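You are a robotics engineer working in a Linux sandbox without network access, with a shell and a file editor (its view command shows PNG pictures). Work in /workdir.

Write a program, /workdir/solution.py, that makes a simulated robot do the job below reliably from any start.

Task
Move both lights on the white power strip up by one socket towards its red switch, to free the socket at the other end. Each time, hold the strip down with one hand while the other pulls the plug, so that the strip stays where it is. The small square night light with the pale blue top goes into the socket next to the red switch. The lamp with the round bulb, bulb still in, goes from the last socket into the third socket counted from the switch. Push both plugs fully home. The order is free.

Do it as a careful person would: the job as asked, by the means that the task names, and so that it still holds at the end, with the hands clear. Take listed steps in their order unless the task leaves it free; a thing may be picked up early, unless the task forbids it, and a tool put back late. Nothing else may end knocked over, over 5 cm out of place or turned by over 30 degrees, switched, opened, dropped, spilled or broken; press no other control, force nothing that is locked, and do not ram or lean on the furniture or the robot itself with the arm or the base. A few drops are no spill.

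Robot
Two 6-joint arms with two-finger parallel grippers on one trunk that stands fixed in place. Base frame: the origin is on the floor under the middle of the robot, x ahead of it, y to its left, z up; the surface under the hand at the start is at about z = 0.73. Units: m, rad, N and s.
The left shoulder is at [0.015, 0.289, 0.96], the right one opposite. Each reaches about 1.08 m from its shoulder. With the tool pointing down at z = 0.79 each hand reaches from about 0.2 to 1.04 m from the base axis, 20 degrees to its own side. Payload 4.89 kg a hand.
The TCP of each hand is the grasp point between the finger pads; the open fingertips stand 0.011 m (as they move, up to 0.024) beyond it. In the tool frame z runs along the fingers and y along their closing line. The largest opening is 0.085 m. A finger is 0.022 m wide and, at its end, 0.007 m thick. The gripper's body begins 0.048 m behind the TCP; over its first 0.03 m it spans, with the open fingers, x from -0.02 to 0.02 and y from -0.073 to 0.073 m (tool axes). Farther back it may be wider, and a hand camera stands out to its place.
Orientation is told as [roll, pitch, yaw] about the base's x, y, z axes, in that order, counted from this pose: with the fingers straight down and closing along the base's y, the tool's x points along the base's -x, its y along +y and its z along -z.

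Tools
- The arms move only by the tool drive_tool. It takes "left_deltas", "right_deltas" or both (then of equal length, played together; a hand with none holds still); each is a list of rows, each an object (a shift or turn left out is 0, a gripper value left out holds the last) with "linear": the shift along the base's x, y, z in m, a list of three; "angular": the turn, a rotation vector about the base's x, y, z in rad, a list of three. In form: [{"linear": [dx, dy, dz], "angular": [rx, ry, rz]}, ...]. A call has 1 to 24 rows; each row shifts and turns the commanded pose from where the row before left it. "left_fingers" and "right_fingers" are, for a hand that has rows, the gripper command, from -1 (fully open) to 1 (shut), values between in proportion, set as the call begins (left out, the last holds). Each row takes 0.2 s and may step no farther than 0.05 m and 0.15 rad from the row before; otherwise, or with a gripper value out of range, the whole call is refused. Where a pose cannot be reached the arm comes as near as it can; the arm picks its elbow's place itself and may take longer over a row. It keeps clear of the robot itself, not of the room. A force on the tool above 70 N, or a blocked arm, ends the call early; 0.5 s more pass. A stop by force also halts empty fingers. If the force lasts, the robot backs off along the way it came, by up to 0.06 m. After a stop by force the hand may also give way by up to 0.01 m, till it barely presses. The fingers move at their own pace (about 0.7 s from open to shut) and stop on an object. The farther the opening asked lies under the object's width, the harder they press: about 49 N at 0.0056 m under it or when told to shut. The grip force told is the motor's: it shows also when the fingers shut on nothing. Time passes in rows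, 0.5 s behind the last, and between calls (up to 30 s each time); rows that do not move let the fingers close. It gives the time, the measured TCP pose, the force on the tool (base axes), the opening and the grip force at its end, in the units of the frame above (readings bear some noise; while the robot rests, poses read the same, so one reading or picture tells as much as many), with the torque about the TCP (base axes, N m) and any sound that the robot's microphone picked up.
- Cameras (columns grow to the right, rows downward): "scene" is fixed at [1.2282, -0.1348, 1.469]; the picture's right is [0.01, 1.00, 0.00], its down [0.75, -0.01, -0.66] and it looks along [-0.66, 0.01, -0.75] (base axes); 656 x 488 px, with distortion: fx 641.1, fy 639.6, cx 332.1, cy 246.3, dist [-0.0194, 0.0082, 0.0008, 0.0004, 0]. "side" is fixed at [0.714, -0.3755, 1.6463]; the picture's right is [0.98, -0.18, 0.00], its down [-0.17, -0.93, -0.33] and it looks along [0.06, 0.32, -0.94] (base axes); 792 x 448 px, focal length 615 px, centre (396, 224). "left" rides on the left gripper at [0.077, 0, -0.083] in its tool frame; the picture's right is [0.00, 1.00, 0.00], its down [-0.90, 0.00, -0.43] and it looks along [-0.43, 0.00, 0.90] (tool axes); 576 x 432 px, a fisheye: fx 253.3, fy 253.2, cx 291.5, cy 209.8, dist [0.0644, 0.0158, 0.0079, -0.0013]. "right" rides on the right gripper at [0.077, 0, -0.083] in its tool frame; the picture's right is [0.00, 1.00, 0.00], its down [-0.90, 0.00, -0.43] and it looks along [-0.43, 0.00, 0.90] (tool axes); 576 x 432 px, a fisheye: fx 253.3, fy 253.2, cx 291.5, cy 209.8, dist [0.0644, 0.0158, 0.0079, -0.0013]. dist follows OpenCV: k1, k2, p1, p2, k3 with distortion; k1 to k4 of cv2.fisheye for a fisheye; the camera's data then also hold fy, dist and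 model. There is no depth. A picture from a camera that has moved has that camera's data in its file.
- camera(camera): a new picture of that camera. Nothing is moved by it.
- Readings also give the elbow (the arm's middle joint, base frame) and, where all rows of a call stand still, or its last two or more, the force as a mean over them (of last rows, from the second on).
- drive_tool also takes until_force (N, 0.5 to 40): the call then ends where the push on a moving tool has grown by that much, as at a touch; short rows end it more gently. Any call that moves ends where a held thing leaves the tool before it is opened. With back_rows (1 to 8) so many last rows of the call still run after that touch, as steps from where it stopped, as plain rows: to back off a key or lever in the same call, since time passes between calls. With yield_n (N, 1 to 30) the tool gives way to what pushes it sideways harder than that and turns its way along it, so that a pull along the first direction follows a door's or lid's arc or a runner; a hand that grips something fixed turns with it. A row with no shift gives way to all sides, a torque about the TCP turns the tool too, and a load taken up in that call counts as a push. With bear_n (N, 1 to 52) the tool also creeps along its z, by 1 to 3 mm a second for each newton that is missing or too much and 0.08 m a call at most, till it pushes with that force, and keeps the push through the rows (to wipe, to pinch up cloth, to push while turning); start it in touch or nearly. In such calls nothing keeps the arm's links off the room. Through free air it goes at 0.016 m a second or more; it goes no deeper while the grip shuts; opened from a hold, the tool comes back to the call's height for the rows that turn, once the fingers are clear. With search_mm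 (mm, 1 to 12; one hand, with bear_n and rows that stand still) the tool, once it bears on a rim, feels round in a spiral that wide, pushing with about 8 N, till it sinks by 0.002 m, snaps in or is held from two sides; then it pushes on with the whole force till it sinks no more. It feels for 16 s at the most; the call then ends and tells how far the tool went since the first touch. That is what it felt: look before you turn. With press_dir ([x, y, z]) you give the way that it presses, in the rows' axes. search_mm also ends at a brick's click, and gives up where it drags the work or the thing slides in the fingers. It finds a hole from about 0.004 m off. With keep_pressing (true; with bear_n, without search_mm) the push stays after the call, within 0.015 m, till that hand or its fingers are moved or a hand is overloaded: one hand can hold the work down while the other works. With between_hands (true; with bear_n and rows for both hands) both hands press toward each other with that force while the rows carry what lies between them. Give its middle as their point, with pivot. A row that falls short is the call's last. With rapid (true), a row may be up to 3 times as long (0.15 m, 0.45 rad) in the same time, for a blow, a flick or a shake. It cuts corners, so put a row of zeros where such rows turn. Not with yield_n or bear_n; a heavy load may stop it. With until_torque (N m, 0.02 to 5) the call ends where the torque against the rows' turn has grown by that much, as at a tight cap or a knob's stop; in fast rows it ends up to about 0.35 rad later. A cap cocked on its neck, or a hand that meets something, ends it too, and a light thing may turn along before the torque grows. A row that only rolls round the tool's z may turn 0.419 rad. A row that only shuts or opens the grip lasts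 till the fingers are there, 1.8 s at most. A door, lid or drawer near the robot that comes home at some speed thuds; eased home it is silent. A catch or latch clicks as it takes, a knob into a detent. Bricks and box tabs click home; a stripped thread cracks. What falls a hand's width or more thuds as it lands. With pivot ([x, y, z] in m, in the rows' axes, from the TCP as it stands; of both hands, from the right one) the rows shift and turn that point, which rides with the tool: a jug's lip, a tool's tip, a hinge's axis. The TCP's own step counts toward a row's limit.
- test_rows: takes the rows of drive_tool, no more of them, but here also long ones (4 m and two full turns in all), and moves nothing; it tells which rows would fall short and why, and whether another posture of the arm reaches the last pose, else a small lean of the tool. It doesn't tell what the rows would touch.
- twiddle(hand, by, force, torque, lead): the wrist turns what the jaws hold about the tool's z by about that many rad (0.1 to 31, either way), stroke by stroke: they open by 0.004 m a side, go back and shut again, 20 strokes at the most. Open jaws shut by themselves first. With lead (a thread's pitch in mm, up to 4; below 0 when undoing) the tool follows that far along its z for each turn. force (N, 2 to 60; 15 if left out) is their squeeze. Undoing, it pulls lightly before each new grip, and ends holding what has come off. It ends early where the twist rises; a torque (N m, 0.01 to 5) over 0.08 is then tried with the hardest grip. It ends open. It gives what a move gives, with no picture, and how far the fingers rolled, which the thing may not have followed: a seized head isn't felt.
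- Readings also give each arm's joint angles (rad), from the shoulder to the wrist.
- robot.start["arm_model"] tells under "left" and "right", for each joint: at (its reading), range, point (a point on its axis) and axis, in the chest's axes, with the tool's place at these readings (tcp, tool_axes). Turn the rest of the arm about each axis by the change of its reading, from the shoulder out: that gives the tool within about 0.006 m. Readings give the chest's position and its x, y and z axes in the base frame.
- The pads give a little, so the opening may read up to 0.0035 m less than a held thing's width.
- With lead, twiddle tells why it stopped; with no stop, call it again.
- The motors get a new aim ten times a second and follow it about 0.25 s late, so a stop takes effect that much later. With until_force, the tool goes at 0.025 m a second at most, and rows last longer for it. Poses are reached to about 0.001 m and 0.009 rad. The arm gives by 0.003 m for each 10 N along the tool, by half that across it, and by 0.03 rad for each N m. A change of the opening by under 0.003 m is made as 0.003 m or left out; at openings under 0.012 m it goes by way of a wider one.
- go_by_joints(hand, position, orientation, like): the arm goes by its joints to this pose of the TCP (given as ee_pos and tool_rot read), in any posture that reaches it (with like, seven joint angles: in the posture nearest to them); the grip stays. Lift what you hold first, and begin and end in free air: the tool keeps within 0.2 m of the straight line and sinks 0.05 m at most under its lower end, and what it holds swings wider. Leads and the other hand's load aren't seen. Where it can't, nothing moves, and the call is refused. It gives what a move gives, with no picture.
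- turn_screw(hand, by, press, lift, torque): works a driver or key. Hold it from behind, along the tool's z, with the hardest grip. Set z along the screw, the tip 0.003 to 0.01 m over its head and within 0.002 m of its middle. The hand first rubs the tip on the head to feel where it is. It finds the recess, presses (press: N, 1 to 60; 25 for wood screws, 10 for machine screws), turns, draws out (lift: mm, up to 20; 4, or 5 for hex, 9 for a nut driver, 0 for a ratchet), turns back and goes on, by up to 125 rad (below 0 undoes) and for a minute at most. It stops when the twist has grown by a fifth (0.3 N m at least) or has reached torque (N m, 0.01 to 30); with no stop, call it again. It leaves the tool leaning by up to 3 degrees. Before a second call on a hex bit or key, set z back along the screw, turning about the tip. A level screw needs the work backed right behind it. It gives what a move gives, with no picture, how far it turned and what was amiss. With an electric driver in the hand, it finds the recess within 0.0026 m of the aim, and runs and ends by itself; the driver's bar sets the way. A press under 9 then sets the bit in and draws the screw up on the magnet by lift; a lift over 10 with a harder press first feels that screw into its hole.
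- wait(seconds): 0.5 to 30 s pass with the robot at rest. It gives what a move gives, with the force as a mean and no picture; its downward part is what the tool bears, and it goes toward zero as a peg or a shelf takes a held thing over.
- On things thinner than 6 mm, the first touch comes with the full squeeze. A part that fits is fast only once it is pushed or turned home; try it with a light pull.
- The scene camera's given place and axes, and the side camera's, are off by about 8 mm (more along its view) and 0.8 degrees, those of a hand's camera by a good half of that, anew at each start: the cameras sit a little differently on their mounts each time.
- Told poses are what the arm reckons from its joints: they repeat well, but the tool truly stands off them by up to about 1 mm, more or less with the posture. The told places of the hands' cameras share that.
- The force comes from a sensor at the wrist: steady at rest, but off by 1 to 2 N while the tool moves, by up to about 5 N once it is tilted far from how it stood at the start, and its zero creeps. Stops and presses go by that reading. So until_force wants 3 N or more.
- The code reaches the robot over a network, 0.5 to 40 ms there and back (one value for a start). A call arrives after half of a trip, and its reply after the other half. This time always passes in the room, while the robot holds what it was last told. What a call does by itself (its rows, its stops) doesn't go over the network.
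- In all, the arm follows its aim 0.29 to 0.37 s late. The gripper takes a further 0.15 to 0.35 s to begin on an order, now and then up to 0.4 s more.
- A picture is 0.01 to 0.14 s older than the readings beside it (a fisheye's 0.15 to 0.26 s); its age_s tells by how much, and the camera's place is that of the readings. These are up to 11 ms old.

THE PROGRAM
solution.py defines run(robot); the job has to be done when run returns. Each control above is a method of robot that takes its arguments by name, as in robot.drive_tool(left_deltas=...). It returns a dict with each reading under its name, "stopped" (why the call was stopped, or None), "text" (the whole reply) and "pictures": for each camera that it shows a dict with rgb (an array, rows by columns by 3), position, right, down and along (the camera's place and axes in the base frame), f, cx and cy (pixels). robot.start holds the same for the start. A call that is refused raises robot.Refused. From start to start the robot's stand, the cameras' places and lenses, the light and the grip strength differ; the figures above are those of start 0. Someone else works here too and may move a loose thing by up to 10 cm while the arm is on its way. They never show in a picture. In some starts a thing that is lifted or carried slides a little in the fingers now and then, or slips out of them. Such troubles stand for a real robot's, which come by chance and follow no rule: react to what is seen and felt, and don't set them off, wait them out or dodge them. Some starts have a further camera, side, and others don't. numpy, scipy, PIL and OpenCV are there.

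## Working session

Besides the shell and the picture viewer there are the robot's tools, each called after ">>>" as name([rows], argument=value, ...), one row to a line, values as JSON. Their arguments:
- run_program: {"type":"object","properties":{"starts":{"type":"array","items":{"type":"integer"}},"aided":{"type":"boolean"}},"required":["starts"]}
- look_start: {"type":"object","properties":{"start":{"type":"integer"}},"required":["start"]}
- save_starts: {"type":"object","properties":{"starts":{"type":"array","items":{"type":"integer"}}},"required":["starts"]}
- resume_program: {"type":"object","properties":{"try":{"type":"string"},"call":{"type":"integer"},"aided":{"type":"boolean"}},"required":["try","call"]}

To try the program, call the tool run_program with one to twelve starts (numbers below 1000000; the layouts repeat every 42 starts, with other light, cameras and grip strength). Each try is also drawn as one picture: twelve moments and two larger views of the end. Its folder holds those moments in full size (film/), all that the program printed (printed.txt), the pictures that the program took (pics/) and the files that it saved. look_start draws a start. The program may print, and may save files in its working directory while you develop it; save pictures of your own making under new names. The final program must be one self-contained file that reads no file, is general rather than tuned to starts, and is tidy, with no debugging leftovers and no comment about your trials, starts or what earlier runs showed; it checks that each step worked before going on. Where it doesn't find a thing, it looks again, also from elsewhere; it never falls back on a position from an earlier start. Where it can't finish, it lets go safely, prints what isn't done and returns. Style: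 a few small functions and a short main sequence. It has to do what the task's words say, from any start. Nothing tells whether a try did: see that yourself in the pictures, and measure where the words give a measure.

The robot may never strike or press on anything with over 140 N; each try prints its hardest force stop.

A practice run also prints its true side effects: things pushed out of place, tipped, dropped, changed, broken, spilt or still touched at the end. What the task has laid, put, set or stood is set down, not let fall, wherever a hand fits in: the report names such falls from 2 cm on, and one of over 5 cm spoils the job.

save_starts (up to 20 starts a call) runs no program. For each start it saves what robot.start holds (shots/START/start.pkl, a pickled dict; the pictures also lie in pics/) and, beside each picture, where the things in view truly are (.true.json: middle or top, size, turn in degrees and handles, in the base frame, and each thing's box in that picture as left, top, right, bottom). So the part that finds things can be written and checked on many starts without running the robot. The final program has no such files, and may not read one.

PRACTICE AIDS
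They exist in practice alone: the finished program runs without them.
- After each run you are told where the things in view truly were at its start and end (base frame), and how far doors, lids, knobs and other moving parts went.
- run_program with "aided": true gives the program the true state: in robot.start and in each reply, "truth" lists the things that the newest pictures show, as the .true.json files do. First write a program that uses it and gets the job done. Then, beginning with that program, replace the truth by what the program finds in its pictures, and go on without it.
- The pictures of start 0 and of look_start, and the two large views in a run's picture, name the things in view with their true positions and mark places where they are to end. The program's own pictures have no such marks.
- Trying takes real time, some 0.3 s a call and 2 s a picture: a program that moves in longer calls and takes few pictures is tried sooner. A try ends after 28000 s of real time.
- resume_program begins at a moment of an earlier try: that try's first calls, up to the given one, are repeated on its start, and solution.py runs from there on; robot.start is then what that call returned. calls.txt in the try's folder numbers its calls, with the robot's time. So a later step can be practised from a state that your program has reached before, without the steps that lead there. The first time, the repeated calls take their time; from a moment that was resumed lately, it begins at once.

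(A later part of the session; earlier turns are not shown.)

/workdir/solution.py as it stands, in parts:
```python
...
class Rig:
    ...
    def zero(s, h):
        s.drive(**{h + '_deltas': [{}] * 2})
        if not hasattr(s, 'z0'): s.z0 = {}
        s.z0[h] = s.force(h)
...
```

```bash
cd /workdir; cat > dev/main.py <<'EOF'
"""Moves the night light and the lamp up by one socket on the power strip.

The strip is found by its socket rims, its red switch and the night light's blue top. For each
plug the left hand presses the strip onto the table while the right hand pulls the plug; the right
hand then carries it over the next socket and pushes it home. Units: m, rad, N; leans in degrees.
"""
import itertools
from typing import NamedTuple

import cv2
import numpy as np
from scipy.optimize import least_squares
from scipy.spatial.transform import Rotation

UP = np.array([0.0, 0.0, 1.0])
FINGERS_DOWN = np.diag([-1.0, 1.0, -1.0])
FINGER_EDGE = np.array([0.011, 0.0, 0.024])  # lowest edge of shut, leaning fingers, in tool axes
WIDEST = 0.085

# The strip. Places on it are told along its axis from its middle, and in height over its top.
STRIP_TOP = 0.73 + 0.04
PITCH = 0.051
SOCKET_RADIUS = 0.019
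SWITCH_ALONG, SWITCH_HEIGHT = 0.0966, 0.0044
BLUE_RADIUS, BLUE_HEIGHT = 0.023, 0.030
CLEAR_HEIGHT = 0.24  # a hand passes over the bulb at this height, also with a plug in it
LIFT = 0.048  # takes the pins well out of the socket's well
PINS_IN = 0.0145  # a plug that stands less proud than this has its pins in their holes

HOLD_FORCE = 55
CELL = 0.001  # size of a pixel in a plan view


class Plug(NamedTuple):
    name: str
    source: int  # sockets are counted from the switch
    target: int
    width: float
    gap: float  # opening of the fingers as they go round it
    grip_height: float
    grip_lean: tuple  # azimuth (from square to the strip) and tilt of the right hand
    hold_along: float  # where the left hand presses
    hold_lean: tuple
    glow_height: float


NIGHT_LIGHT = Plug('night light', 2, 1, 0.049, 0.062, 0.029, (0, 30), 0.076, (-80, 35), 0.034)
LAMP = Plug('lamp', 4, 3, 0.041, 0.066, 0.032, (25, 55), -0.0255, (-65, 36), 0.112)


class Trouble(Exception):
    """A step did not work."""


def socket_along(number):
    return (2 - number) * PITCH


def on_strip(pose, along, height=0.0):
    x, y, z, heading = pose
    return np.array([x + along * np.cos(heading), y + along * np.sin(heading), z + height])


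def spin(angle):
    return Rotation.from_euler('z', angle).as_matrix()


# ---------------------------------------------------------------- pictures

def project(picture, mount, points):
    """Pixels of points in the room; mount is the camera's shift and turn from its told place."""
    axes = np.array([picture['right'], picture['down'], picture['along']])
    axes = Rotation.from_rotvec(mount[3:]).as_matrix() @ axes
    seen = (points - picture['position']) @ axes.T + mount[:3]
    radius = np.hypot(seen[..., 0], seen[..., 1]) + 1e-12
    k = picture.get('dist', np.zeros(4))
    if picture.get('model') == 'fisheye':
        angle = np.arctan2(radius, seen[..., 2])
        bent = angle * np.polyval([*k[3::-1], 1], angle ** 2)
    else:
        slope = radius / np.maximum(seen[..., 2], 1e-3)
        bent = slope * np.polyval([k[1], k[0], 1], np.minimum(slope ** 2, 1))
    focal = [picture['f'], picture.get('fy', picture['f'])]
    return seen[..., :2] * (bent / radius)[..., None] * focal + [picture['cx'], picture['cy']]


def plan_view(picture, mount, middle, reach):
    """The picture redrawn on the level plane through middle, as seen from straight above."""
    half = round(reach / CELL)
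    rows, columns = np.mgrid[-half:half + 1, -half:half + 1]
    points = middle + CELL * np.stack([rows, columns, 0 * rows], -1)
    pixels = np.clip(project(picture, mount, points), -9, 9999).astype(np.float32)
    return cv2.remap(picture['rgb'].astype(np.float32), pixels, None, cv2.INTER_LINEAR,
                     borderMode=cv2.BORDER_REPLICATE)


def dark_discs(image, radius, least):
    """Middles and scores of the discs of that radius that are darker than what lies round them."""
    slope = np.array(np.gradient(cv2.GaussianBlur(image, (0, 0), 0.7)))
    slope /= np.hypot(*slope) + 10
    half = int(radius / CELL) + 3
    offset = np.mgrid[-half:half + 1, -half:half + 1]
    distance = np.hypot(*offset) + 1e-9
    ring = np.exp(-(distance - radius / CELL) ** 2 / 1.2)
    score = sum(cv2.filter2D(s, -1, o / distance * ring / ring.sum()) for s, o in zip(slope, offset))
    peaks = np.argwhere((score == cv2.dilate(score, np.ones((15, 15)))) & (score > least))
    found = []
    for i, j in peaks[np.argsort(-score[tuple(peaks.T)])][:12]:
        near = score[i - 1:i + 2, j - 1:j + 2]
        if near.shape == (3, 3):
            shift = [(a - c) / (2 * (a - 2 * b + c) - 1e-9) for a, b, c in (near[:, 1], near[1])]
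            found.append((np.add([i, j], shift), score[i, j]))
    return found


def red_spots(view):
    """Middles and scores of the red patches that are about as large as the switch."""
    r, g, b = np.moveaxis(view, -1, 0)
    red = (r - g > 75) & (r - b > 75) & (r > 150) & (g - b < 0.45 * (r - b))
    outlines, _ = cv2.findContours(red.astype(np.uint8), cv2.RETR_EXTERNAL, cv2.CHAIN_APPROX_NONE)
    moments = [cv2.moments(cv2.convexHull(outline)) for outline in outlines]
    return [(np.array([m['m01'], m['m10']]) / m['m00'], 0.5)
            for m in moments if 120e-6 < m['m00'] * CELL ** 2 < 650e-6]


class Mark(NamedTuple):
    """A thing seen at place that may be the strip's feature at along and height."""
    along: float
    height: float
    place: np.ndarray
    score: float


def find_marks(picture, mount, middle, reach, plugged):
    def view(height):
        return plan_view(picture, mount, middle + height * UP, reach)

    def marks(found, along, height):
        return [Mark(along, height, middle + [*(cell * CELL - reach), height], score) for cell, score in found]

    found = marks(red_spots(view(SWITCH_HEIGHT)), SWITCH_ALONG, SWITCH_HEIGHT)
    rims = dark_discs(view(0).mean(-1), SOCKET_RADIUS, 0.15)
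    for number in {1, 2, 3, 4} - set(plugged.values()):
        found += marks(rims, socket_along(number), 0.0)
    if NIGHT_LIGHT in plugged:
        tops = dark_discs(view(BLUE_HEIGHT) @ np.float32([1, -0.5, -0.5]), BLUE_RADIUS, 0.38)
        found += marks(tops, socket_along(plugged[NIGHT_LIGHT]), BLUE_HEIGHT)
    return found


def line_up(marks, slack, heading=None):
    """The best set of marks that lie as the strip's features do, and the x, y and heading they give."""
    along = np.array([mark.along for mark in marks])
    place = np.array([mark.place[:2] for mark in marks])
    score = np.array([mark.score for mark in marks])
    best, chosen, pose = 0, [], None
    for i, j in itertools.permutations(range(len(marks)), 2):
        gap, step = along[j] - along[i], place[j] - place[i]
        angle = np.arctan2(step[1], step[0])
        if gap <= 0 or abs(np.hypot(*step) - gap) > slack or (heading is not None and np.cos(angle - heading) < 0):
            continue
        way = step / np.hypot(*step)
        middle = (place[i] + place[j] - (along[i] + along[j]) * way) / 2
        miss = np.hypot(*(middle + along[:, None] * way - place).T) / slack
        worth = score * (1 - miss ** 2 / 2) * (miss < 1)
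        used = [max(np.flatnonzero(along == feature), key=worth.__getitem__) for feature in set(along)]
        if worth[used].sum() > best:
            best, chosen, pose = worth[used].sum(), [marks[k] for k in used if worth[k] > 0], (*middle, angle)
    return chosen, pose


def pixel_errors(sightings, pose, mount):
    return np.array([project(picture, mount, on_strip(pose, mark.along, mark.height)) - pixel
                     for picture, mark, pixel in sightings])


def fit(sightings, pose, mount, calibrate):
    """The strip's pose, and if asked the camera's mount, that best explain the sightings."""
    spread = np.array([[1.2 if mark.height else 0.5] for _, mark, _ in sightings])
    free = np.arange(10) if calibrate else np.array([0, 1, 3])

    def unpack(values):
        state = np.r_[pose, mount]
        state[free] = values
        return state[:4], state[4:]

    def errors(values):
        new_pose, new_mount = unpack(values)
        return np.r_[np.ravel(pixel_errors(sightings, new_pose, new_mount) / spread),
                     (new_pose[2] - STRIP_TOP) / 0.001, new_mount / [0.004, 0.004, 0.008, 0.008, 0.008, 0.008]]

    return unpack(least_squares(errors, np.r_[pose, mount][free], loss='soft_l1', x_scale=0.001).x)


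# ---------------------------------------------------------------- the strip

class Strip:
    """What is known of the strip: its pose (x, y, z of its top, heading to the switch) and its plugs."""

    def __init__(self, robot):
        self.robot = robot
        self.pose = None
        self.mount = np.zeros(6)
        self.plugged = {plug: plug.source for plug in (NIGHT_LIGHT, LAMP)}

    def at(self, along, height=0.0):
        return on_strip(self.pose, along, height)

    def lean(self, azimuth, tilt):
        turn = Rotation.from_euler('yz', [-tilt, azimuth - 90], degrees=True).as_matrix()
        return spin(self.pose[3]) @ turn @ FINGERS_DOWN

    def picture(self, camera='right'):
        self.robot.wait(seconds=0.5)
        return self.robot.camera(camera=camera)['pictures'][camera]

    def search(self):
        """Looks for the strip all over the table, with one camera after another."""
        for camera in ('scene', 'side', 'right', 'left'):
            try:
                picture = self.picture(camera)
            except self.robot.Refused:
                continue
            marks = find_marks(picture, np.zeros(6), np.array([0.7, 0.0, STRIP_TOP]), 0.55, self.plugged)
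            marks, pose = line_up(marks, 0.007)
            if any(mark.height for mark in marks) and sum(mark.score for mark in marks) > 1.4:
                self.pose = np.insert(pose, 2, STRIP_TOP)
                return True
        return False

    def sight(self, picture):
        """The strip's features in a picture of the right hand's camera, and the rough pose they give."""
        marks = find_marks(picture, self.mount, self.pose[:3], 0.25, self.plugged)
        marks, pose = line_up(marks, 0.005, self.pose[3])
        sightings = [(picture, mark, project(picture, self.mount, mark.place)) for mark in marks]
        return sightings, np.insert(pose, 2, self.pose[2]) if marks else None

    def calibrate(self, pictures):
        """Fits the strip's pose and the camera's mount together; False if the pictures disagree."""
        self.mount = np.zeros(6)
        for _ in range(2):
            views = [view for view in map(self.sight, pictures) if len(view[0]) >= 3]
            if len(views) < len(pictures) - 1:
                return False
            sightings = [sighting for seen, _ in views for sighting in seen]
            self.pose, self.mount = fit(sightings, views[-1][1], self.mount, calibrate=True)
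        return np.sqrt(np.mean(pixel_errors(sightings, self.pose, self.mount) ** 2)) < 1.2

    def look(self):
        """Brings the pose up to date. Gives how far the strip has moved, or None if it isn't seen."""
        sightings, pose = self.sight(self.picture())
        if not sightings:
            return None
        pose, _ = fit(sightings, pose, self.mount, calibrate=False)
        moved = max(np.linalg.norm(on_strip(pose, end) - self.at(end)) for end in (-0.1, 0.1))
        if len(sightings) < 3 and moved > 0.008:
            return None
        self.pose = pose
        return moved

    def unmoved(self):
        moved = self.look()
        return moved is not None and moved < 0.008

    def shines(self, plug):
        """Whether the light is on, which it is only with its plug fully home."""
        picture = self.picture()
        pixel = project(picture, self.mount, self.at(socket_along(self.plugged[plug]), plug.glow_height))
        patch = cv2.getRectSubPix(picture['rgb'], (9, 9), tuple(map(float, pixel)))
        r, g, b = np.median(patch, (0, 1))
        return b - r > 40 if plug is NIGHT_LIGHT else min(r, g, b) > 225


# ---------------------------------------------------------------- the arms

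class Arms:
    """Moves of the two hands, and their latest readings."""

    def __init__(self, robot):
        self.robot = robot
        self.now = robot.start
        self.zero = {}
        self.holding_strip = self.holding_plug = self.snapped = False

    def pos(self, hand):
        return np.array(self.now[f'{hand}_ee_pos'])

    def rot(self, hand):
        return Rotation.from_euler('xyz', self.now[f'{hand}_tool_rot']).as_matrix() @ FINGERS_DOWN

    def load(self, hand):
        return np.array(self.now[f'{hand}_contact_force']) - self.zero[hand]

    def drive(self, **arguments):
        self.now = self.robot.drive_tool(**arguments)
        self.snapped |= 'heard: snap' in self.now['text']
        return self.now['stopped']

    def tare(self, hand):
        self.drive(**{f'{hand}_deltas': [{}] * 2})
        self.zero[hand] = np.array(self.now[f'{hand}_contact_force'])

    def fingers(self, hand, opening):
        self.drive(**{f'{hand}_deltas': [{}] * 3, f'{hand}_fingers': float(max(1 - 2 * opening / WIDEST, -1))})

    def go(self, careful=False, **goals):
        """Takes each hand to its (position, rotation); a careful move is exact and ends at a touch."""
        step, near, guard = (0.005, 0.0007, {'until_force': 7}) if careful else (0.035, 0.004, {})
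        for tries_left in range(4, -1, -1):
            shifts = {hand: goal[0] - self.pos(hand) for hand, goal in goals.items()}
            turns = {hand: Rotation.from_matrix(goal[1] @ self.rot(hand).T).as_rotvec() for hand, goal in goals.items()}
            far, angle = (max(map(np.linalg.norm, gaps.values())) for gaps in (shifts, turns))
            if (far < near and angle < 0.015) or (tries_left < 2 and far < 0.004 and angle < 0.03):
                return
            count = int(np.ceil(max(far / step, angle / 0.13)))
            rows = {f'{hand}_deltas': [{'linear': (shifts[hand] / count).tolist(),
                                        'angular': (turns[hand] / count).tolist()}] * min(count, 24) for hand in goals}
            if tries_left and self.drive(**rows, **guard):
                raise Trouble(f'a move was stopped ({self.now["stopped"]})')
        raise Trouble('a hand did not reach its place')

    def shift(self, hand, by, careful=False):
        self.go(careful, **{hand: (self.pos(hand) + by, self.rot(hand))})

    def rise(self, hands=('left', 'right')):
        height = STRIP_TOP + CLEAR_HEIGHT
        self.go(**{hand: (np.maximum(self.pos(hand), [-9, -9, height]), self.rot(hand)) for hand in hands})

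    def travel(self, **goals):
        """Goes up, across over everything on the table, and down."""
        self.rise(goals)
        self.go(**{hand: (np.maximum(goal[0], [-9, -9, STRIP_TOP + CLEAR_HEIGHT]), goal[1])
                   for hand, goal in goals.items()})
        self.go(**goals)

    def touch_down(self, hand, most):
        """Sinks until the hand or its load touches something; False if nothing is there."""
        rows = [{'linear': [0, 0, -0.0025]}] * min(int(np.ceil(most / 0.0025)), 24)
        return bool(self.drive(**{f'{hand}_deltas': rows}, until_force=4))

    def nudge(self, hand, up):
        """A short step up or down that gives way to side forces, which would drag the strip."""
        side = np.clip(self.load(hand)[:2] * {'left': 0.0003, 'right': 0.0002}[hand], -0.003, 0.003)
        self.drive(**{f'{hand}_deltas': [{'linear': [*side.tolist(), float(up)]}]})

    def press(self, hand, force):
        """Brings the hand's downward push to that force."""
        for _ in range(12):
            load = self.load(hand)
            if abs(load[2] - force) < 2.5 and np.hypot(*load[:2]) < 2.5:
                break
            self.nudge(hand, np.clip((load[2] - force) * 0.00045, -0.007, 0.01))
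        return abs(self.load(hand)[2] - force) < 8

    def rock(self, angle):
        """Rocks the held plug from side to side about its pins."""
        axis = np.cross(self.rot('right')[:, 1], UP)
        rows = [{'angular': (turn * angle * axis).tolist()} for turn in (1, 0, -1, -1, 0, 1)]
        self.drive(right_deltas=rows, pivot=[0, 0, -0.05])


# ---------------------------------------------------------------- the steps

def find_strip(arms, strip):
    """Finds the strip roughly; if need be the hands move aside and their cameras look from elsewhere."""
    if strip.search():
        return
    for x, y in ((0.45, 0.35), (0.7, 0.3), (0.7, 0.14)):
        arms.travel(left=(np.array([x, y, 1.05]), FINGERS_DOWN), right=(np.array([x, -y, 1.05]), FINGERS_DOWN))
        if strip.search():
            return
    raise Trouble('the power strip was not found')


def survey(arms, strip):
    """Looks at the strip from several sides, which also tells how the hand's camera sits."""
    for _ in range(4):
        find_strip(arms, strip)
        arms.rise()
        pictures = []
        for tilt, roll, distance in ((12, -1.3, 0.2), (12, 1.3, 0.2), (5, 0, 0.2), (30, 0, 0.16)):
            rotation = strip.lean(10, tilt) @ spin(roll)
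            arms.go(right=(strip.at(0) - distance * rotation[:, 2], rotation))
            pictures.append(strip.picture())
        if strip.calibrate(pictures):
            return
        arms.rise()
    raise Trouble('the power strip was not seen clearly')


def look_again(arms, strip):
    """Lifts the hands and finds a strip that is no longer where it was."""
    arms.rise()
    if strip.look() is None:
        find_strip(arms, strip)


def grip_pose(strip, plug, back=0.0, up=0.0):
    rotation = strip.lean(*plug.grip_lean)
    return strip.at(socket_along(strip.plugged[plug]), plug.grip_height + up) - back * rotation[:, 2], rotation


def view_pose(strip, plug):
    return grip_pose(strip, plug, back=0.07, up=0.05)


def hold_pose(strip, plug, aside=0.0, up=0.0):
    rotation = strip.lean(*plug.hold_lean)
    return strip.at(plug.hold_along + aside, up) - rotation @ FINGER_EDGE, rotation


def get_ready(arms, strip, plug):
    """Brings the right hand before the plug and the left fingertips just over the strip."""
    arms.fingers('left', 0)
    arms.fingers('right', plug.gap)
    for _ in range(5):
        arms.travel(right=view_pose(strip, plug), left=hold_pose(strip, plug, 0.08, 0.13))
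        if strip.unmoved():
            arms.go(left=hold_pose(strip, plug, 0.02, 0.05))
            arms.go(careful=True, left=hold_pose(strip, plug, up=0.014))
            if strip.unmoved():
                return
        look_again(arms, strip)
    raise Trouble('the power strip was not seen at rest')


def hold_strip(arms, strip, plug):
    arms.go(careful=True, left=hold_pose(strip, plug, up=0.009))
    arms.tare('left')
    touched = arms.touch_down('left', 0.017)
    if not touched or abs(arms.pos('left')[2] - hold_pose(strip, plug)[0][2]) > 0.005:
        raise Trouble('the left hand did not land on the strip')
    arms.holding_strip = True
    if not arms.press('left', HOLD_FORCE):
        raise Trouble('the strip could not be held down')


def free_strip(arms, strip):
    arms.press('left', 2)
    arms.holding_strip = False
    arms.shift('left', 0.045 * UP)
    arms.shift('left', strip.at(0.1, 0.04) - strip.at(0))


def take_plug(arms, strip, plug):
    arms.go(right=grip_pose(strip, plug, back=0.06))
    arms.go(careful=True, right=grip_pose(strip, plug))
    arms.tare('right')
    arms.fingers('right', 0)
    arms.holding_plug = True
    check_grip(arms, plug)


def check_grip(arms, plug):
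    if abs(arms.now['right_opening'] - plug.width) > 0.006:
        raise Trouble(f'the {plug.name} is not in the hand')


def release_plug(arms):
    arms.press('right', 1)
    arms.fingers('right', arms.now['right_opening'] + 0.01)
    arms.holding_plug = False
    arms.shift('right', -0.07 * arms.rot('right')[:, 2])


def work_plug(arms, way, force, most, done):
    """Pulls (way 1) or pushes (way -1) until done; what sticks at that force is rocked and tried harder."""
    for _ in range(50):
        if done():
            return True
        if arms.holding_strip and arms.load('left')[2] < HOLD_FORCE - 10:
            arms.press('left', HOLD_FORCE)
        spare = force + way * arms.load('right')[2]
        if spare > 0:
            arms.nudge('right', way * np.clip((spare + 2) * 0.0004, 0.001, 0.0028))
        else:
            arms.rock(0.06 if force == most else 0.04)
            force = min(force + 2, most)
    return False


def pull_plug(arms, strip, plug):
    """Pulls and lifts the plug. Gives the hand's pose for the seated plug, told from its socket."""
    home, rotation = arms.pos('right'), arms.rot('right')

    def free():
        check_grip(arms, plug)
        rise = arms.pos('right')[2] - home[2]
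        if rise < 0.008:
            home[:2] = arms.pos('right')[:2]
        return rise > 0.009 and arms.load('right')[2] > -5

    if not work_plug(arms, 1, 20, 26, free):
        raise Trouble(f'the {plug.name} did not come out')
    del strip.plugged[plug]
    arms.go(right=(home + LIFT * UP, rotation))
    check_grip(arms, plug)
    strip.look()
    from_strip = spin(-strip.pose[3])
    return from_strip @ (home - strip.at(socket_along(plug.source))), from_strip @ rotation


def seat_pose(strip, plug, seat, offset):
    """The hand's pose for the plug home in its new socket, shifted by offset (along, across, up)."""
    to_room = spin(strip.pose[3])
    return strip.at(socket_along(plug.target)) + to_room @ (seat[0] + offset), to_room @ seat[1]


def carry_plug(arms, strip, plug, seat):
    arms.go(careful=True, right=seat_pose(strip, plug, seat, LIFT * UP))
    for _ in range(5):
        check_grip(arms, plug)
        if strip.unmoved():
            return
        look_again(arms, strip)
        arms.travel(right=seat_pose(strip, plug, seat, LIFT * UP))
    raise Trouble('the power strip was not seen at rest')


def enter_holes(arms, strip, plug, seat):
    """Lowers the pins into their holes; where they stand on the socket's floor it tries round about."""
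    def lower(spot):
        arms.go(right=(np.r_[arms.pos('right')[:2], seat_pose(strip, plug, seat, LIFT * UP)[0][2]], arms.rot('right')))
        strip.look()
        arms.go(careful=True, right=seat_pose(strip, plug, seat, np.array([*spot, LIFT - 0.003])))
        arms.tare('right')
        arms.touch_down('right', LIFT - 0.006)
        check_grip(arms, plug)
        arms.press('right', 7)
        return arms.pos('right')[2] - seat_pose(strip, plug, seat, np.zeros(3))[0][2]

    spots = [(0, 0)] + [(radius * np.sin(angle), radius * np.cos(angle)) for radius, count in ((0.003, 6), (0.006, 10))
                        for angle in np.linspace(0, 2 * np.pi, count, endpoint=False)]
    proud = {}
    for spot in spots:
        proud[spot] = lower(spot)
        deepest = min(proud, key=proud.get)
        if proud[deepest] < PINS_IN or 0.003 < np.median(list(proud.values())) - proud[deepest]:
            break
    if spot != deepest:
        lower(deepest)


def push_home(arms, strip, plug):
    """Pushes until the plug snaps in, lets go, and sees whether the light is on."""
    strip.plugged[plug] = plug.target
    lowest = grip_pose(strip, plug)[0][2] - 0.002
    for attempt in range(3):
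        if attempt:
            take_plug(arms, strip, plug)
        arms.snapped = False
        work_plug(arms, -1, 34, 46, lambda: arms.snapped or arms.pos('right')[2] < lowest)
        if arms.snapped:
            arms.press('right', 32)
        release_plug(arms)
        arms.go(right=view_pose(strip, plug))
        strip.look()
        if strip.shines(plug):
            return
    raise Trouble(f'the {plug.name} did not go fully home')


def withdraw(arms, strip):
    """Sets down what is held, lets go of everything and lifts both hands clear."""
    if arms.holding_plug:
        if abs(arms.load('right')[2]) < 4:
            for _ in range(5):
                if arms.touch_down('right', 0.05):
                    break
        release_plug(arms)
    if arms.holding_strip:
        free_strip(arms, strip)
    arms.rise()


def move_plug(arms, strip, plug):
    for tries_left in (2, 1, 0):
        try:
            get_ready(arms, strip, plug)
            hold_strip(arms, strip, plug)
            take_plug(arms, strip, plug)
            seat = pull_plug(arms, strip, plug)
            break
        except Trouble as trouble:
            if not tries_left or plug not in strip.plugged:
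                raise
            print(f'Trying the {plug.name} again: {trouble}')
            withdraw(arms, strip)
    free_strip(arms, strip)
    carry_plug(arms, strip, plug, seat)
    enter_holes(arms, strip, plug, seat)
    push_home(arms, strip, plug)


def run(robot):
    arms, strip = Arms(robot), Strip(robot)
    to_do = [NIGHT_LIGHT, LAMP]
    try:
        survey(arms, strip)
        while to_do:
            move_plug(arms, strip, to_do[0])
            to_do.pop(0)
        print('Both lights are one socket further up, and both are on.')
    except (Trouble, robot.Refused) as trouble:
        print(f'Not moved: the {" and the ".join(plug.name for plug in to_do)}, because {trouble}.')
    try:
        withdraw(arms, strip)
    except (Trouble, robot.Refused) as trouble:
        print(f'The hands may not be clear: {trouble}.')
EOF
cat > dev/wrap.py <<'EOF'


# ======== development wrapper (not part of the final program)
import pickle, sys, inspect, time
_run = run
LOG = []
class Proxy:
    def __init__(s, robot):
        s._r = robot; s.start = robot.start; s.Refused = robot.Refused
    def __getattr__(s, name):
        def call(**k):
            where, f = [], sys._getframe(1)
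            while f and f.f_code.co_name != 'run':
                where.append(f.f_code.co_name); f = f.f_back
            r = getattr(s._r, name)(**k)
            e = {a: b for a, b in r.items() if a != 'pictures'}
            if r.get('pictures'):
                e['pictures'] = {c: {**p, 'rgb': cv2.imencode('.jpg', p['rgb'], [1, 95])[1]} for c, p in r['pictures'].items()}
            LOG.append(dict(kind=name, where=where[::-1], args=k, reply=e))
            return r
        return call
def _spy(cls, name):
    old = getattr(cls, name)
    def new(s, *a, **k):
        r = old(s, *a, **k)
        LOG.append(dict(kind='spy', name=name, result=r, pose=None if s.pose is None else s.pose.copy(), mount=s.mount.copy(), plugged={p.name: v for p, v in s.plugged.items()}))
        return r
    setattr(cls, name, new)
for _n in ('search', 'calibrate', 'look', 'shines'): _spy(Strip, _n)
def run(robot):
    try:
        _run(Proxy(robot))
    finally:
        pickle.dump(LOG, open('log.pkl', 'wb'))
EOF
cat > dev/build.sh <<'EOF'
#!/bin/bash
# dev/build.sh [clean]  -> solution.py
cd /workdir
if [ "$1" = clean ]; then cp dev/main.py solution.py; else cat dev/main.py dev/wrap.py $1 > solution.py; fi
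python -m py_compile solution.py && echo built
EOF
chmod +x dev/build.sh; dev/build.sh
cat > dev/t6.py <<'EOF'
import sys,pickle,time; sys.path.insert(0,'dev')
from main import *
np.set_printoptions(precision=1,suppress=True,linewidth=200)
C=[(0.875,-0.13),(0.825,-0.18),(0.825,-0.13)]
for i in range(30):
    s=pickle.load(open(f'shots/{i}/start.pkl','rb'));o=[]
    for c in s['pictures']:
        t=time.time()
        m,p=line_up(find_marks(s['pictures'][c],np.zeros(6),np.array([0.7,0,0.77]),0.55,{NIGHT_LIGHT:2,LAMP:4}),0.007)
        sc=sum(k.score for k in m)
        o.append(f"{c[:2]} {sc:.2f} n{len(m)} "+(f"{(np.array(p[:2])-C[i%3])*1e3} {np.degrees(p[2]):.0f}" if p and sc>1.2 else ''))
    print(i,' | '.join(o))
print(time.time()-t)
EOF
python dev/t6.py
```

```text
built
0 sc 2.41 n4 [-3.4  5.6] 90 | ri 0.63 n2  | le 0.81 n2  | si 2.10 n4 [-2.2  6.4] 90
1 sc 2.41 n4 [0.2 1.8] 89 | ri 0.88 n2  | le 1.06 n2  | si 2.35 n4 [-15.8  10.5] 90
2 sc 2.25 n4 [ 4.  -5.8] 90 | ri 0.66 n2  | le 0.79 n2  | si 2.38 n4 [ 2.3 -6.8] 90
3 sc 2.45 n4 [9.6 1.6] 90 | ri 1.01 n2  | le 0.95 n2  | si 2.35 n4 [-5.7  5.9] 90
4 sc 2.49 n4 [10.2  4.5] 89 | ri 0.00 n0  | le 1.06 n2  | si 2.15 n4 [ 3.9 -2.1] 90
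5 sc 2.32 n4 [7.4 6.4] 90 | ri 0.98 n2  | le 1.97 n4 [ 1.  -3.6] 90 | si 2.49 n4 [-5.5  0. ] 90
6 sc 2.48 n4 [12.8 -2.7] 89 | ri 0.84 n2  | le 0.53 n2  | si 2.42 n4 [ -3.3 -11.5] 90
7 sc 2.39 n4 [15.3 -4.9] 90 | ri 0.65 n2  | le 1.51 n3 [ 0.8 -2.9] 90 | si 2.46 n4 [-2.   0.3] 90
8 sc 2.27 n4 [6.3 6.3] 90 | ri 0.00 n0  | le 0.59 n2  | si 2.37 n4 [-3.2  5.3] 90
9 sc 2.29 n4 [-3.5  9. ] 90 | ri 1.90 n4 [-4.  -7.8] 90 | le 0.82 n2  | si 2.18 n4 [-0.3 -4.7] 90
10 sc 2.45 n4 [-2.4  5.8] 90 | ri 2.01 n4 [ -2.9 -15.9] 90 | le 1.38 n3 [-2.8  2.4] 89 | si 2.45 n4 [-0.2 -7.9] 90
11 sc 2.04 n4 [-7.7  4.5] 90 | ri 1.04 n2  | le 1.49 n3 [-9.3  3.1] -90 | si 2.49 n4 [ 0.2 -5.9] 90
12 sc 2.36 n4 [-8.1 -6.4] 89 | ri 1.48 n3 [3.2 2.3] 91 | le 0.87 n2  | si 2.44 n4 [ 3.4 -5.8] 90
13 sc 2.33 n4 [-2.6  1.5] 89 | ri 1.16 n3  | le 0.83 n2  | si 2.38 n4 [0.6 4.4] 90
14 sc 2.48 n4 [11.  -5.5] 90 | ri 1.95 n4 [-1.9 -3.6] 90 | le 0.84 n2  | si 2.45 n4 [2.5 2.8] 90
15 sc 2.22 n4 [ -4.9 -11.1] 91 | ri 2.02 n4 [ -5.2 -14.7] 90 | le 1.08 n2  | si 2.20 n4 [-6.4 -0.9] 90
16 sc 2.45 n4 [-3.7 -2.1] 90 | ri 0.76 n2  | le 0.79 n2  | si 2.41 n4 [4.3 0.8] 90
17 sc 2.15 n4 [-4.4 -0.9] 90 | ri 0.51 n2  | le 1.10 n2  | si 2.53 n4 [-2.7 -3.9] 90
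18 sc 2.44 n4 [-7.4 21.6] 89 | ri 0.00 n0  | le 1.47 n3 [-6.  15.6] -90 | si 2.21 n4 [0.3 5.3] 90
19 sc 2.43 n4 [ 20.8 -11.3] 89 | ri 1.02 n2  | le 0.81 n2  | si 2.21 n4 [-5.9 -7.8] 90
20 sc 2.37 n4 [-3.4 -1.7] 90 | ri 1.02 n2  | le 0.77 n2  | si 2.40 n4 [0.9 9.2] 90
21 sc 2.38 n4 [ 3.8 -3.7] 90 | ri 0.78 n2  | le 1.33 n3 [-6.   8.7] 90 | si 2.38 n4 [-8.7 -1.8] 90
22 sc 2.23 n4 [-23.6  -1.6] 89 | ri 1.05 n2  | le 0.78 n2  | si 2.40 n4 [ 1.6 -0.6] 90
23 sc 1.95 n4 [  7.3 -23.4] 90 | ri 1.44 n3 [-12.7  -5. ] 84 | le 1.02 n2  | si 2.40 n4 [ 6.2 -2.3] 90
24 sc 2.38 n4 [3.2 2.9] 90 | ri 1.51 n3 [0.6 1.8] 90 | le 0.54 n2  | si 2.29 n4 [ 6.5 -1.3] 90
25 sc 2.30 n4 [3.2 1.5] 90 | ri 1.26 n3 [-1.7 -0. ] -89 | le 0.79 n2  | si 1.74 n3 [ -1.9 -12.3] 90
26 sc 1.96 n4 [1.9 7.6] 90 | ri 0.82 n2  | le 0.98 n2  | si 2.46 n4 [-3.4  9.5] 90
27 sc 2.30 n4 [ 1.8 16.8] 89 | ri 1.83 n4 [-4.  -7.2] 90 | le 1.20 n3  | si 2.29 n4 [2.6 6.6] 90
28 sc 2.48 n4 [10.6 -4.9] 90 | ri 1.05 n2  | le 1.37 n3 [ 6.8 -3.6] 90 | si 2.42 n4 [-8.  -7.8] 90
29 sc 2.44 n4 [13.3 11.5] 89 | ri 2.06 n4 [ 2.6 -9.4] 90 | le 0.86 n2  | si 2.37 n4 [-4.3 -4.5] 90
0.5752787590026855
```

```bash
cd /workdir; python - <<'EOF'
s=open('dev/main.py').read()
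s=s.replace("if any(mark.height for mark in marks) and sum(mark.score for mark in marks) > 1.4:","if any(mark.along == SWITCH_ALONG for mark in marks) and sum(mark.score for mark in marks) > 1.35:")
open('dev/main.py','w').write(s)
EOF
dev/build.sh
cat > dev/rep.py <<'EOF'
"""dev/rep.py RUNGLOB [v [from to]] : summary (or call list) of log.pkl"""
import sys,glob,pickle,numpy as np
np.set_printoptions(precision=1,suppress=True,linewidth=220)
def thing(r,n):
    for t in r.get('truth') or []:
        if t['name']==n: return t
def spose(r):
    t=thing(r,'power strip')
    return t and np.r_[t['centre'][:2],t['centre'][2]+.02,np.radians((t['yaw']-45)%90+45)]
def f3(v,k=1e3): return '('+' '.join(f'{x*k:.1f}' for x in v)+')'
for d in sorted(glob.glob(sys.argv[1])):
    L=pickle.load(open(d+'/log.pkl','rb')); last=None; tr=None; n=0
    if len(sys.argv)>2:
        a,b=(int(sys.argv[3]),int(sys.argv[4])) if len(sys.argv)>3 else (0,9999)
        for e in L:
            if e['kind']!='spy': n+=1
            if not a<=n<=b: continue
            if e['kind']=='spy': print('     ',e['name'],e['result'],None if e['pose'] is None else f3(e['pose']*[1,1,1,180/np.pi/1e3])); continue
            r=e['reply']
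            if e['kind']=='wait': continue
            if e['kind']=='camera':
                print(n,'cam',e['args']['camera'],*[f"{t['name'][-6:]}{f3(t['centre'])}{t.get('yaw')}/{t.get('tilt')}" for t in r.get('truth') or [] if t['name'] in ('power strip','plug-in night light','plug-in lamp holder')]); continue
            hs=[h for h in('left','right') if h+'_deltas' in e['args']]
            print(n,r['t'],'/'.join(w for w in e['where'] if w not in('drive','move_plug')),*[f"{h[0]}{f3(r[h+'_ee_pos'])} F{f3(r[h+'_contact_force'],1)} o{r[h+'_opening']*1e3:.1f}" for h in hs],f"L{r['left_contact_force'][2]:.0f}",r['stopped'] or '',*[l for l in r['text'].split('\n') if 'heard' in l])
        continue
    errs=[];notes=[];S={}
    for e in L:
        if e['kind']=='spy':
            if e['name'] in('look','calibrate'):
                if e['result'] is None or (e['name']=='calibrate' and not e['result']): notes.append(f"{e['name']}FAIL@{n}")
                elif e['name']=='look' and e['result']>0.004: notes.append(f"moved{e['result']*1e3:.0f}@{n}")
                if tr is not None and e['result'] is not None: errs.append((e['pose']-tr)*[1e3,1e3,1e3,180/np.pi])
            if e['name']=='shines' and not e['result']: notes.append(f'DARK@{n}')
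            continue
        n+=1; r=e['reply']; w=e['where']
        if spose(r) is not None: tr=spose(r)
        if e['kind']!='drive_tool': continue
        last=r
        if r['stopped'] and 'touch_down' not in w: notes.append(f"STOP@{n}:{r['stopped'][:40]}")
        k=S.setdefault(len(S) if ('get_ready' in w and 'fingers' in w and 'left_fingers' in e['args']) else max(len(S)-1,0),{}) if 'move_plug' in w else {}
        Fz=r['right_contact_force'][2]; z=r['right_ee_pos'][2]
        if 'take_plug' in w and 'fingers' in w: k.setdefault('z0',z); k['grip']=r['right_grip_force']
        if 'pull_plug' in w:
            k['pull']=max(k.get('pull',0),-Fz); k['hold']=min(k.get('hold',99),r['left_contact_force'][2])
            if 'rock' in w: k['rocks']=k.get('rocks',0)+1
        if 'enter_holes' in w and 'touch_down' in w: k.setdefault('touch',[]).append(round((z-k['z0'])*1e3))
        if 'push_home' in w and 'release_plug' not in w and 'take_plug' not in w and ('work_plug' in w or 'press' in w):
            k['push']=max(k.get('push',0),Fz); k['end']=(z-k['z0'])*1e3
            if 'rock' in w: k['prock']=k.get('prock',0)+1
            if 'snap' in r['text']: k['snapF']=Fz
    E=np.abs(errs).max(0) if errs else ''
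    print(d.split('/')[-1],f"t{last['t']:.0f} n{n}",'maxerr',E,*notes)
    for k in S.values(): print('     ',' '.join(f"{a}={b:.1f}" if isinstance(b,float) else f"{a}={b}" for a,b in k.items() if a!='z0'))
EOF
```

```text
built
```

>>> run_program(starts=[30,31,32], aided=true)

```text
start 30: the program ran to its end; ended at 184 s after 156 calls; force stops 0; side effects: none; picture: runs/011_start30/film.png
truly, at the start (base frame, m): power strip middle [0.875, -0.13, 0.75], turned -90.0 degrees; plug-in night light middle [0.875, -0.13, 0.77], turned -90.0 degrees; plug-in lamp holder middle [0.875, -0.232, 0.783], turned -90.0 degrees; steel nail middle [0.458, -0.013, 0.835], turned -97.0 degrees; steel nail middle [0.453, -0.057, 0.835], turned -97.0 degrees; frosted plastic glass middle [0.598, 0.041, 0.763], turned -70.0 degrees; plastic spoon middle [0.417, 0.204, 0.785], turned -149.0 degrees; steel nail middle [0.445, -0.103, 0.835], turned -97.0 degrees; steel nail middle [0.435, -0.197, 0.835], turned -97.0 degrees; large plastic mug middle [0.401, 0.211, 0.773], turned 120.0 degrees; measuring tape hook middle [0.611, -0.019, 0.747], slid to -0.0 (shut 0.0, open 0.045); tape measure middle [0.651, -0.028, 0.747], turned -143.0 degrees; tape lock slider middle [0.619, -0.047, 0.747], slid to 0.0 (shut 0.0, open 0.007); steel nail middle [0.441, -0.15, 0.835], turned -97.0 degrees; white tape marker middle [0.635, -0.529, 0.73], turned -152.0 degrees; yellow tape marker middle [0.66, -0.509, 0.73], turned -128.0 degrees
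truly, at the end (base frame, m): power strip middle [0.875, -0.13, 0.75], turned -91.0 degrees; plug-in night light middle [0.875, -0.079, 0.77], turned -90.0 degrees; plug-in lamp holder middle [0.874, -0.182, 0.783], turned -90.0 degrees; led light bulb middle [0.873, -0.181, 0.857], turned -90.0 degrees; power strip switch middle [0.876, -0.034, 0.772], turned to 12.0 degrees (shut -12.0, open 12.0); blue tape marker middle [0.808, -0.244, 0.73], turned -134.0 degrees; fourth strip socket middle [0.873, -0.232, 0.733], slid to 0.0 (shut 0.0, open 0.0); white tape marker middle [0.824, -0.325, 0.73], turned -104.0 degrees; yellow tape marker middle [0.947, -0.195, 0.73], turned -114.0 degrees; white tape marker middle [0.742, -0.309, 0.73], turned -99.0 degrees; yellow tape marker middle [0.738, -0.335, 0.73], turned -173.0 degrees; wrist strap middle [0.693, -0.1, 0.736]; yellow tape marker middle [0.659, -0.222, 0.73], turned -101.0 degrees; green tape marker middle [0.852, -0.367, 0.73], turned -172.0 degrees; crumpled tissue middle [0.993, 0.105, 0.747], its own corners [[0.968, 0.05, 0.752], [0.959, 0.044, 0.759], [1.058, 0.075, 0.739], [1.054, 0.074, 0.734]], 28% lying open; red tape marker middle [0.954, -0.348, 0.73], turned -102.0 degrees
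truly, parts that move: measuring tape hook slides from 0 (shut) to 45 (open) mm: -0 at the start, -0 to -0 on the way, -0 at the end; tape lock slider slides from 0 (shut) to 7 (open) mm: 0 at the start, 0 to 0 on the way, 0 at the end; power strip switch turns from -12 (shut) to 12 (open) degrees: 12 at the start, 12 to 12 on the way, 12 at the end; second strip socket slides from 0 (shut) to 0 (open) mm: 0.1 at the start, 0.1 to 0.1 on the way, 0.1 at the end; first strip socket slides from 0 (shut) to 0 (open) mm: 0 at the start, 0 to 0 on the way, 0 at the end; fourth strip socket slides from 0 (shut) to 0 (open) mm: 0 at the start, 0 to 0 on the way, 0 at the end
Both lights are one socket further up, and both are on.

start 31: the program ran to its end; ended at 186 s after 171 calls; force stops 0; side effects: none; picture: runs/011_start31/film.png
truly, at the start (base frame, m): power strip middle [0.825, -0.18, 0.75], turned -90.0 degrees; plug-in night light middle [0.825, -0.18, 0.77], turned -90.0 degrees; plug-in lamp holder middle [0.825, -0.282, 0.783], turned -90.0 degrees; steel nail middle [0.385, -0.247, 0.835], turned -97.0 degrees; steel nail middle [0.391, -0.2, 0.835], turned -97.0 degrees; steel nail middle [0.395, -0.153, 0.835], turned -97.0 degrees; frosted plastic glass middle [0.548, -0.009, 0.763], turned -70.0 degrees; steel nail middle [0.408, -0.063, 0.835], turned -97.0 degrees; plastic spoon middle [0.367, 0.154, 0.785], turned -149.0 degrees; steel nail middle [0.403, -0.107, 0.835], turned -97.0 degrees; yellow tape marker middle [0.609, -0.272, 0.73], turned -101.0 degrees; polystyrene foam block middle [0.4, -0.152, 0.776], turned -97.0 degrees; measuring tape hook middle [0.561, -0.069, 0.747], slid to -0.0 (shut 0.0, open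 0.045); large plastic mug middle [0.351, 0.161, 0.773], turned 120.0 degrees; tape measure middle [0.601, -0.078, 0.747], turned -143.0 degrees; tape lock slider middle [0.569, -0.097, 0.747], slid to 0.0 (shut 0.0, open 0.007)
truly, at the end (base frame, m): power strip middle [0.825, -0.178, 0.75], turned -91.0 degrees; plug-in night light middle [0.826, -0.127, 0.77], turned -91.0 degrees; plug-in lamp holder middle [0.823, -0.23, 0.783], turned -91.0 degrees; led light bulb middle [0.823, -0.229, 0.857], turned -91.0 degrees; power strip switch middle [0.827, -0.082, 0.772], turned to 12.0 degrees (shut -12.0, open 12.0); fourth strip socket middle [0.822, -0.28, 0.733], slid to 0.0002 (shut 0.0, open 0.0); blue tape marker middle [0.758, -0.294, 0.73], turned -134.0 degrees; white tape marker middle [0.774, -0.375, 0.73], turned -104.0 degrees; yellow tape marker middle [0.897, -0.245, 0.73], turned -114.0 degrees; white tape marker middle [0.692, -0.359, 0.73], turned -99.0 degrees; wrist strap middle [0.643, -0.15, 0.736]; yellow tape marker middle [0.688, -0.385, 0.73], turned -173.0 degrees; yellow tape marker middle [0.609, -0.272, 0.73], turned -101.0 degrees; green tape marker middle [0.802, -0.417, 0.73], turned -172.0 degrees; crumpled tissue middle [0.943, 0.055, 0.747], its own corners [[0.918, 0.0, 0.752], [0.909, -0.006, 0.759], [1.008, 0.025, 0.739], [1.004, 0.024, 0.734]], 28% lying open; deep plastic plate middle [0.962, 0.065, 0.746], turned -90.0 degrees
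truly, parts that move: measuring tape hook slides from 0 (shut) to 45 (open) mm: -0 at the start, -0 to -0 on the way, -0 at the end; tape lock slider slides from 0 (shut) to 7 (open) mm: 0 at the start, 0 to 0 on the way, 0 at the end; power strip switch turns from -12 (shut) to 12 (open) degrees: 12 at the start, 12 to 12 on the way, 12 at the end; second strip socket slides from 0 (shut) to 0 (open) mm: 0.2 at the start, 0.2 to 0.2 on the way, 0.2 at the end; first strip socket slides from 0 (shut) to 0 (open) mm: 0 at the start, 0 to 0.1 on the way, 0 at the end; fourth strip socket slides from 0 (shut) to 0 (open) mm: 0.2 at the start, 0.2 to 0.2 on the way, 0.2 at the end
Both lights are one socket further up, and both are on.

start 32: the program ran to its end; ended at 184 s after 161 calls; force stops 0; side effects: none; picture: runs/011_start32/film.png
truly, at the start (base frame, m): power strip middle [0.825, -0.13, 0.75], turned -90.0 degrees; plug-in night light middle [0.825, -0.13, 0.77], turned -90.0 degrees; plug-in lamp holder middle [0.825, -0.232, 0.783], turned -90.0 degrees; steel nail middle [0.408, -0.013, 0.835], turned -97.0 degrees; frosted plastic glass middle [0.548, 0.041, 0.763], turned -70.0 degrees; plastic spoon middle [0.367, 0.204, 0.785], turned -149.0 degrees; steel nail middle [0.403, -0.057, 0.835], turned -97.0 degrees; yellow tape marker middle [0.61, -0.509, 0.73], turned -128.0 degrees; white tape marker middle [0.585, -0.529, 0.73], turned -152.0 degrees; large plastic mug middle [0.351, 0.211, 0.773], turned 120.0 degrees; measuring tape hook middle [0.561, -0.019, 0.747], slid to -0.0 (shut 0.0, open 0.045); steel nail middle [0.395, -0.103, 0.835], turned -97.0 degrees; tape measure middle [0.601, -0.028, 0.747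], turned -143.0 degrees; yellow tape marker middle [0.688, -0.335, 0.73], turned -173.0 degrees; tape lock slider middle [0.569, -0.047, 0.747], slid to 0.0 (shut 0.0, open 0.007); green tape marker middle [0.75, -0.449, 0.73], turned -92.0 degrees
truly, at the end (base frame, m): power strip middle [0.827, -0.13, 0.75], turned -91.0 degrees; plug-in night light middle [0.828, -0.078, 0.77], turned -91.0 degrees; plug-in lamp holder middle [0.826, -0.181, 0.783], turned -91.0 degrees; led light bulb middle [0.826, -0.18, 0.857], turned -91.0 degrees; power strip switch middle [0.829, -0.034, 0.772], turned to 12.0 degrees (shut -12.0, open 12.0); blue tape marker middle [0.758, -0.244, 0.73], turned -134.0 degrees; fourth strip socket middle [0.824, -0.232, 0.733], slid to 0.0 (shut 0.0, open 0.0); white tape marker middle [0.774, -0.325, 0.73], turned -104.0 degrees; yellow tape marker middle [0.897, -0.195, 0.73], turned -114.0 degrees; white tape marker middle [0.692, -0.309, 0.73], turned -99.0 degrees; yellow tape marker middle [0.688, -0.335, 0.73], turned -173.0 degrees; wrist strap middle [0.643, -0.1, 0.736]; green tape marker middle [0.802, -0.367, 0.73], turned -172.0 degrees; yellow tape marker middle [0.609, -0.222, 0.73], turned -101.0 degrees; crumpled tissue middle [0.943, 0.105, 0.747], its own corners [[0.918, 0.05, 0.752], [0.909, 0.044, 0.759], [1.008, 0.075, 0.739], [1.004, 0.074, 0.734]], 28% lying open; red tape marker middle [0.904, -0.348, 0.73], turned -102.0 degrees
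truly, parts that move: measuring tape hook slides from 0 (shut) to 45 (open) mm: -0 at the start, -0 to -0 on the way, -0 at the end; tape lock slider slides from 0 (shut) to 7 (open) mm: 0 at the start, 0 to 0 on the way, 0 at the end; power strip switch turns from -12 (shut) to 12 (open) degrees: 12 at the start, 12 to 12 on the way, 12 at the end; second strip socket slides from 0 (shut) to 0 (open) mm: 0.1 at the start, 0.1 to 0.1 on the way, 0.1 at the end; first strip socket slides from 0 (shut) to 0 (open) mm: 0 at the start, 0 to 0 on the way, 0 at the end; fourth strip socket slides from 0 (shut) to 0 (open) mm: 0 at the start, 0 to 0 on the way, 0 at the end
Both lights are one socket further up, and both are on.
```

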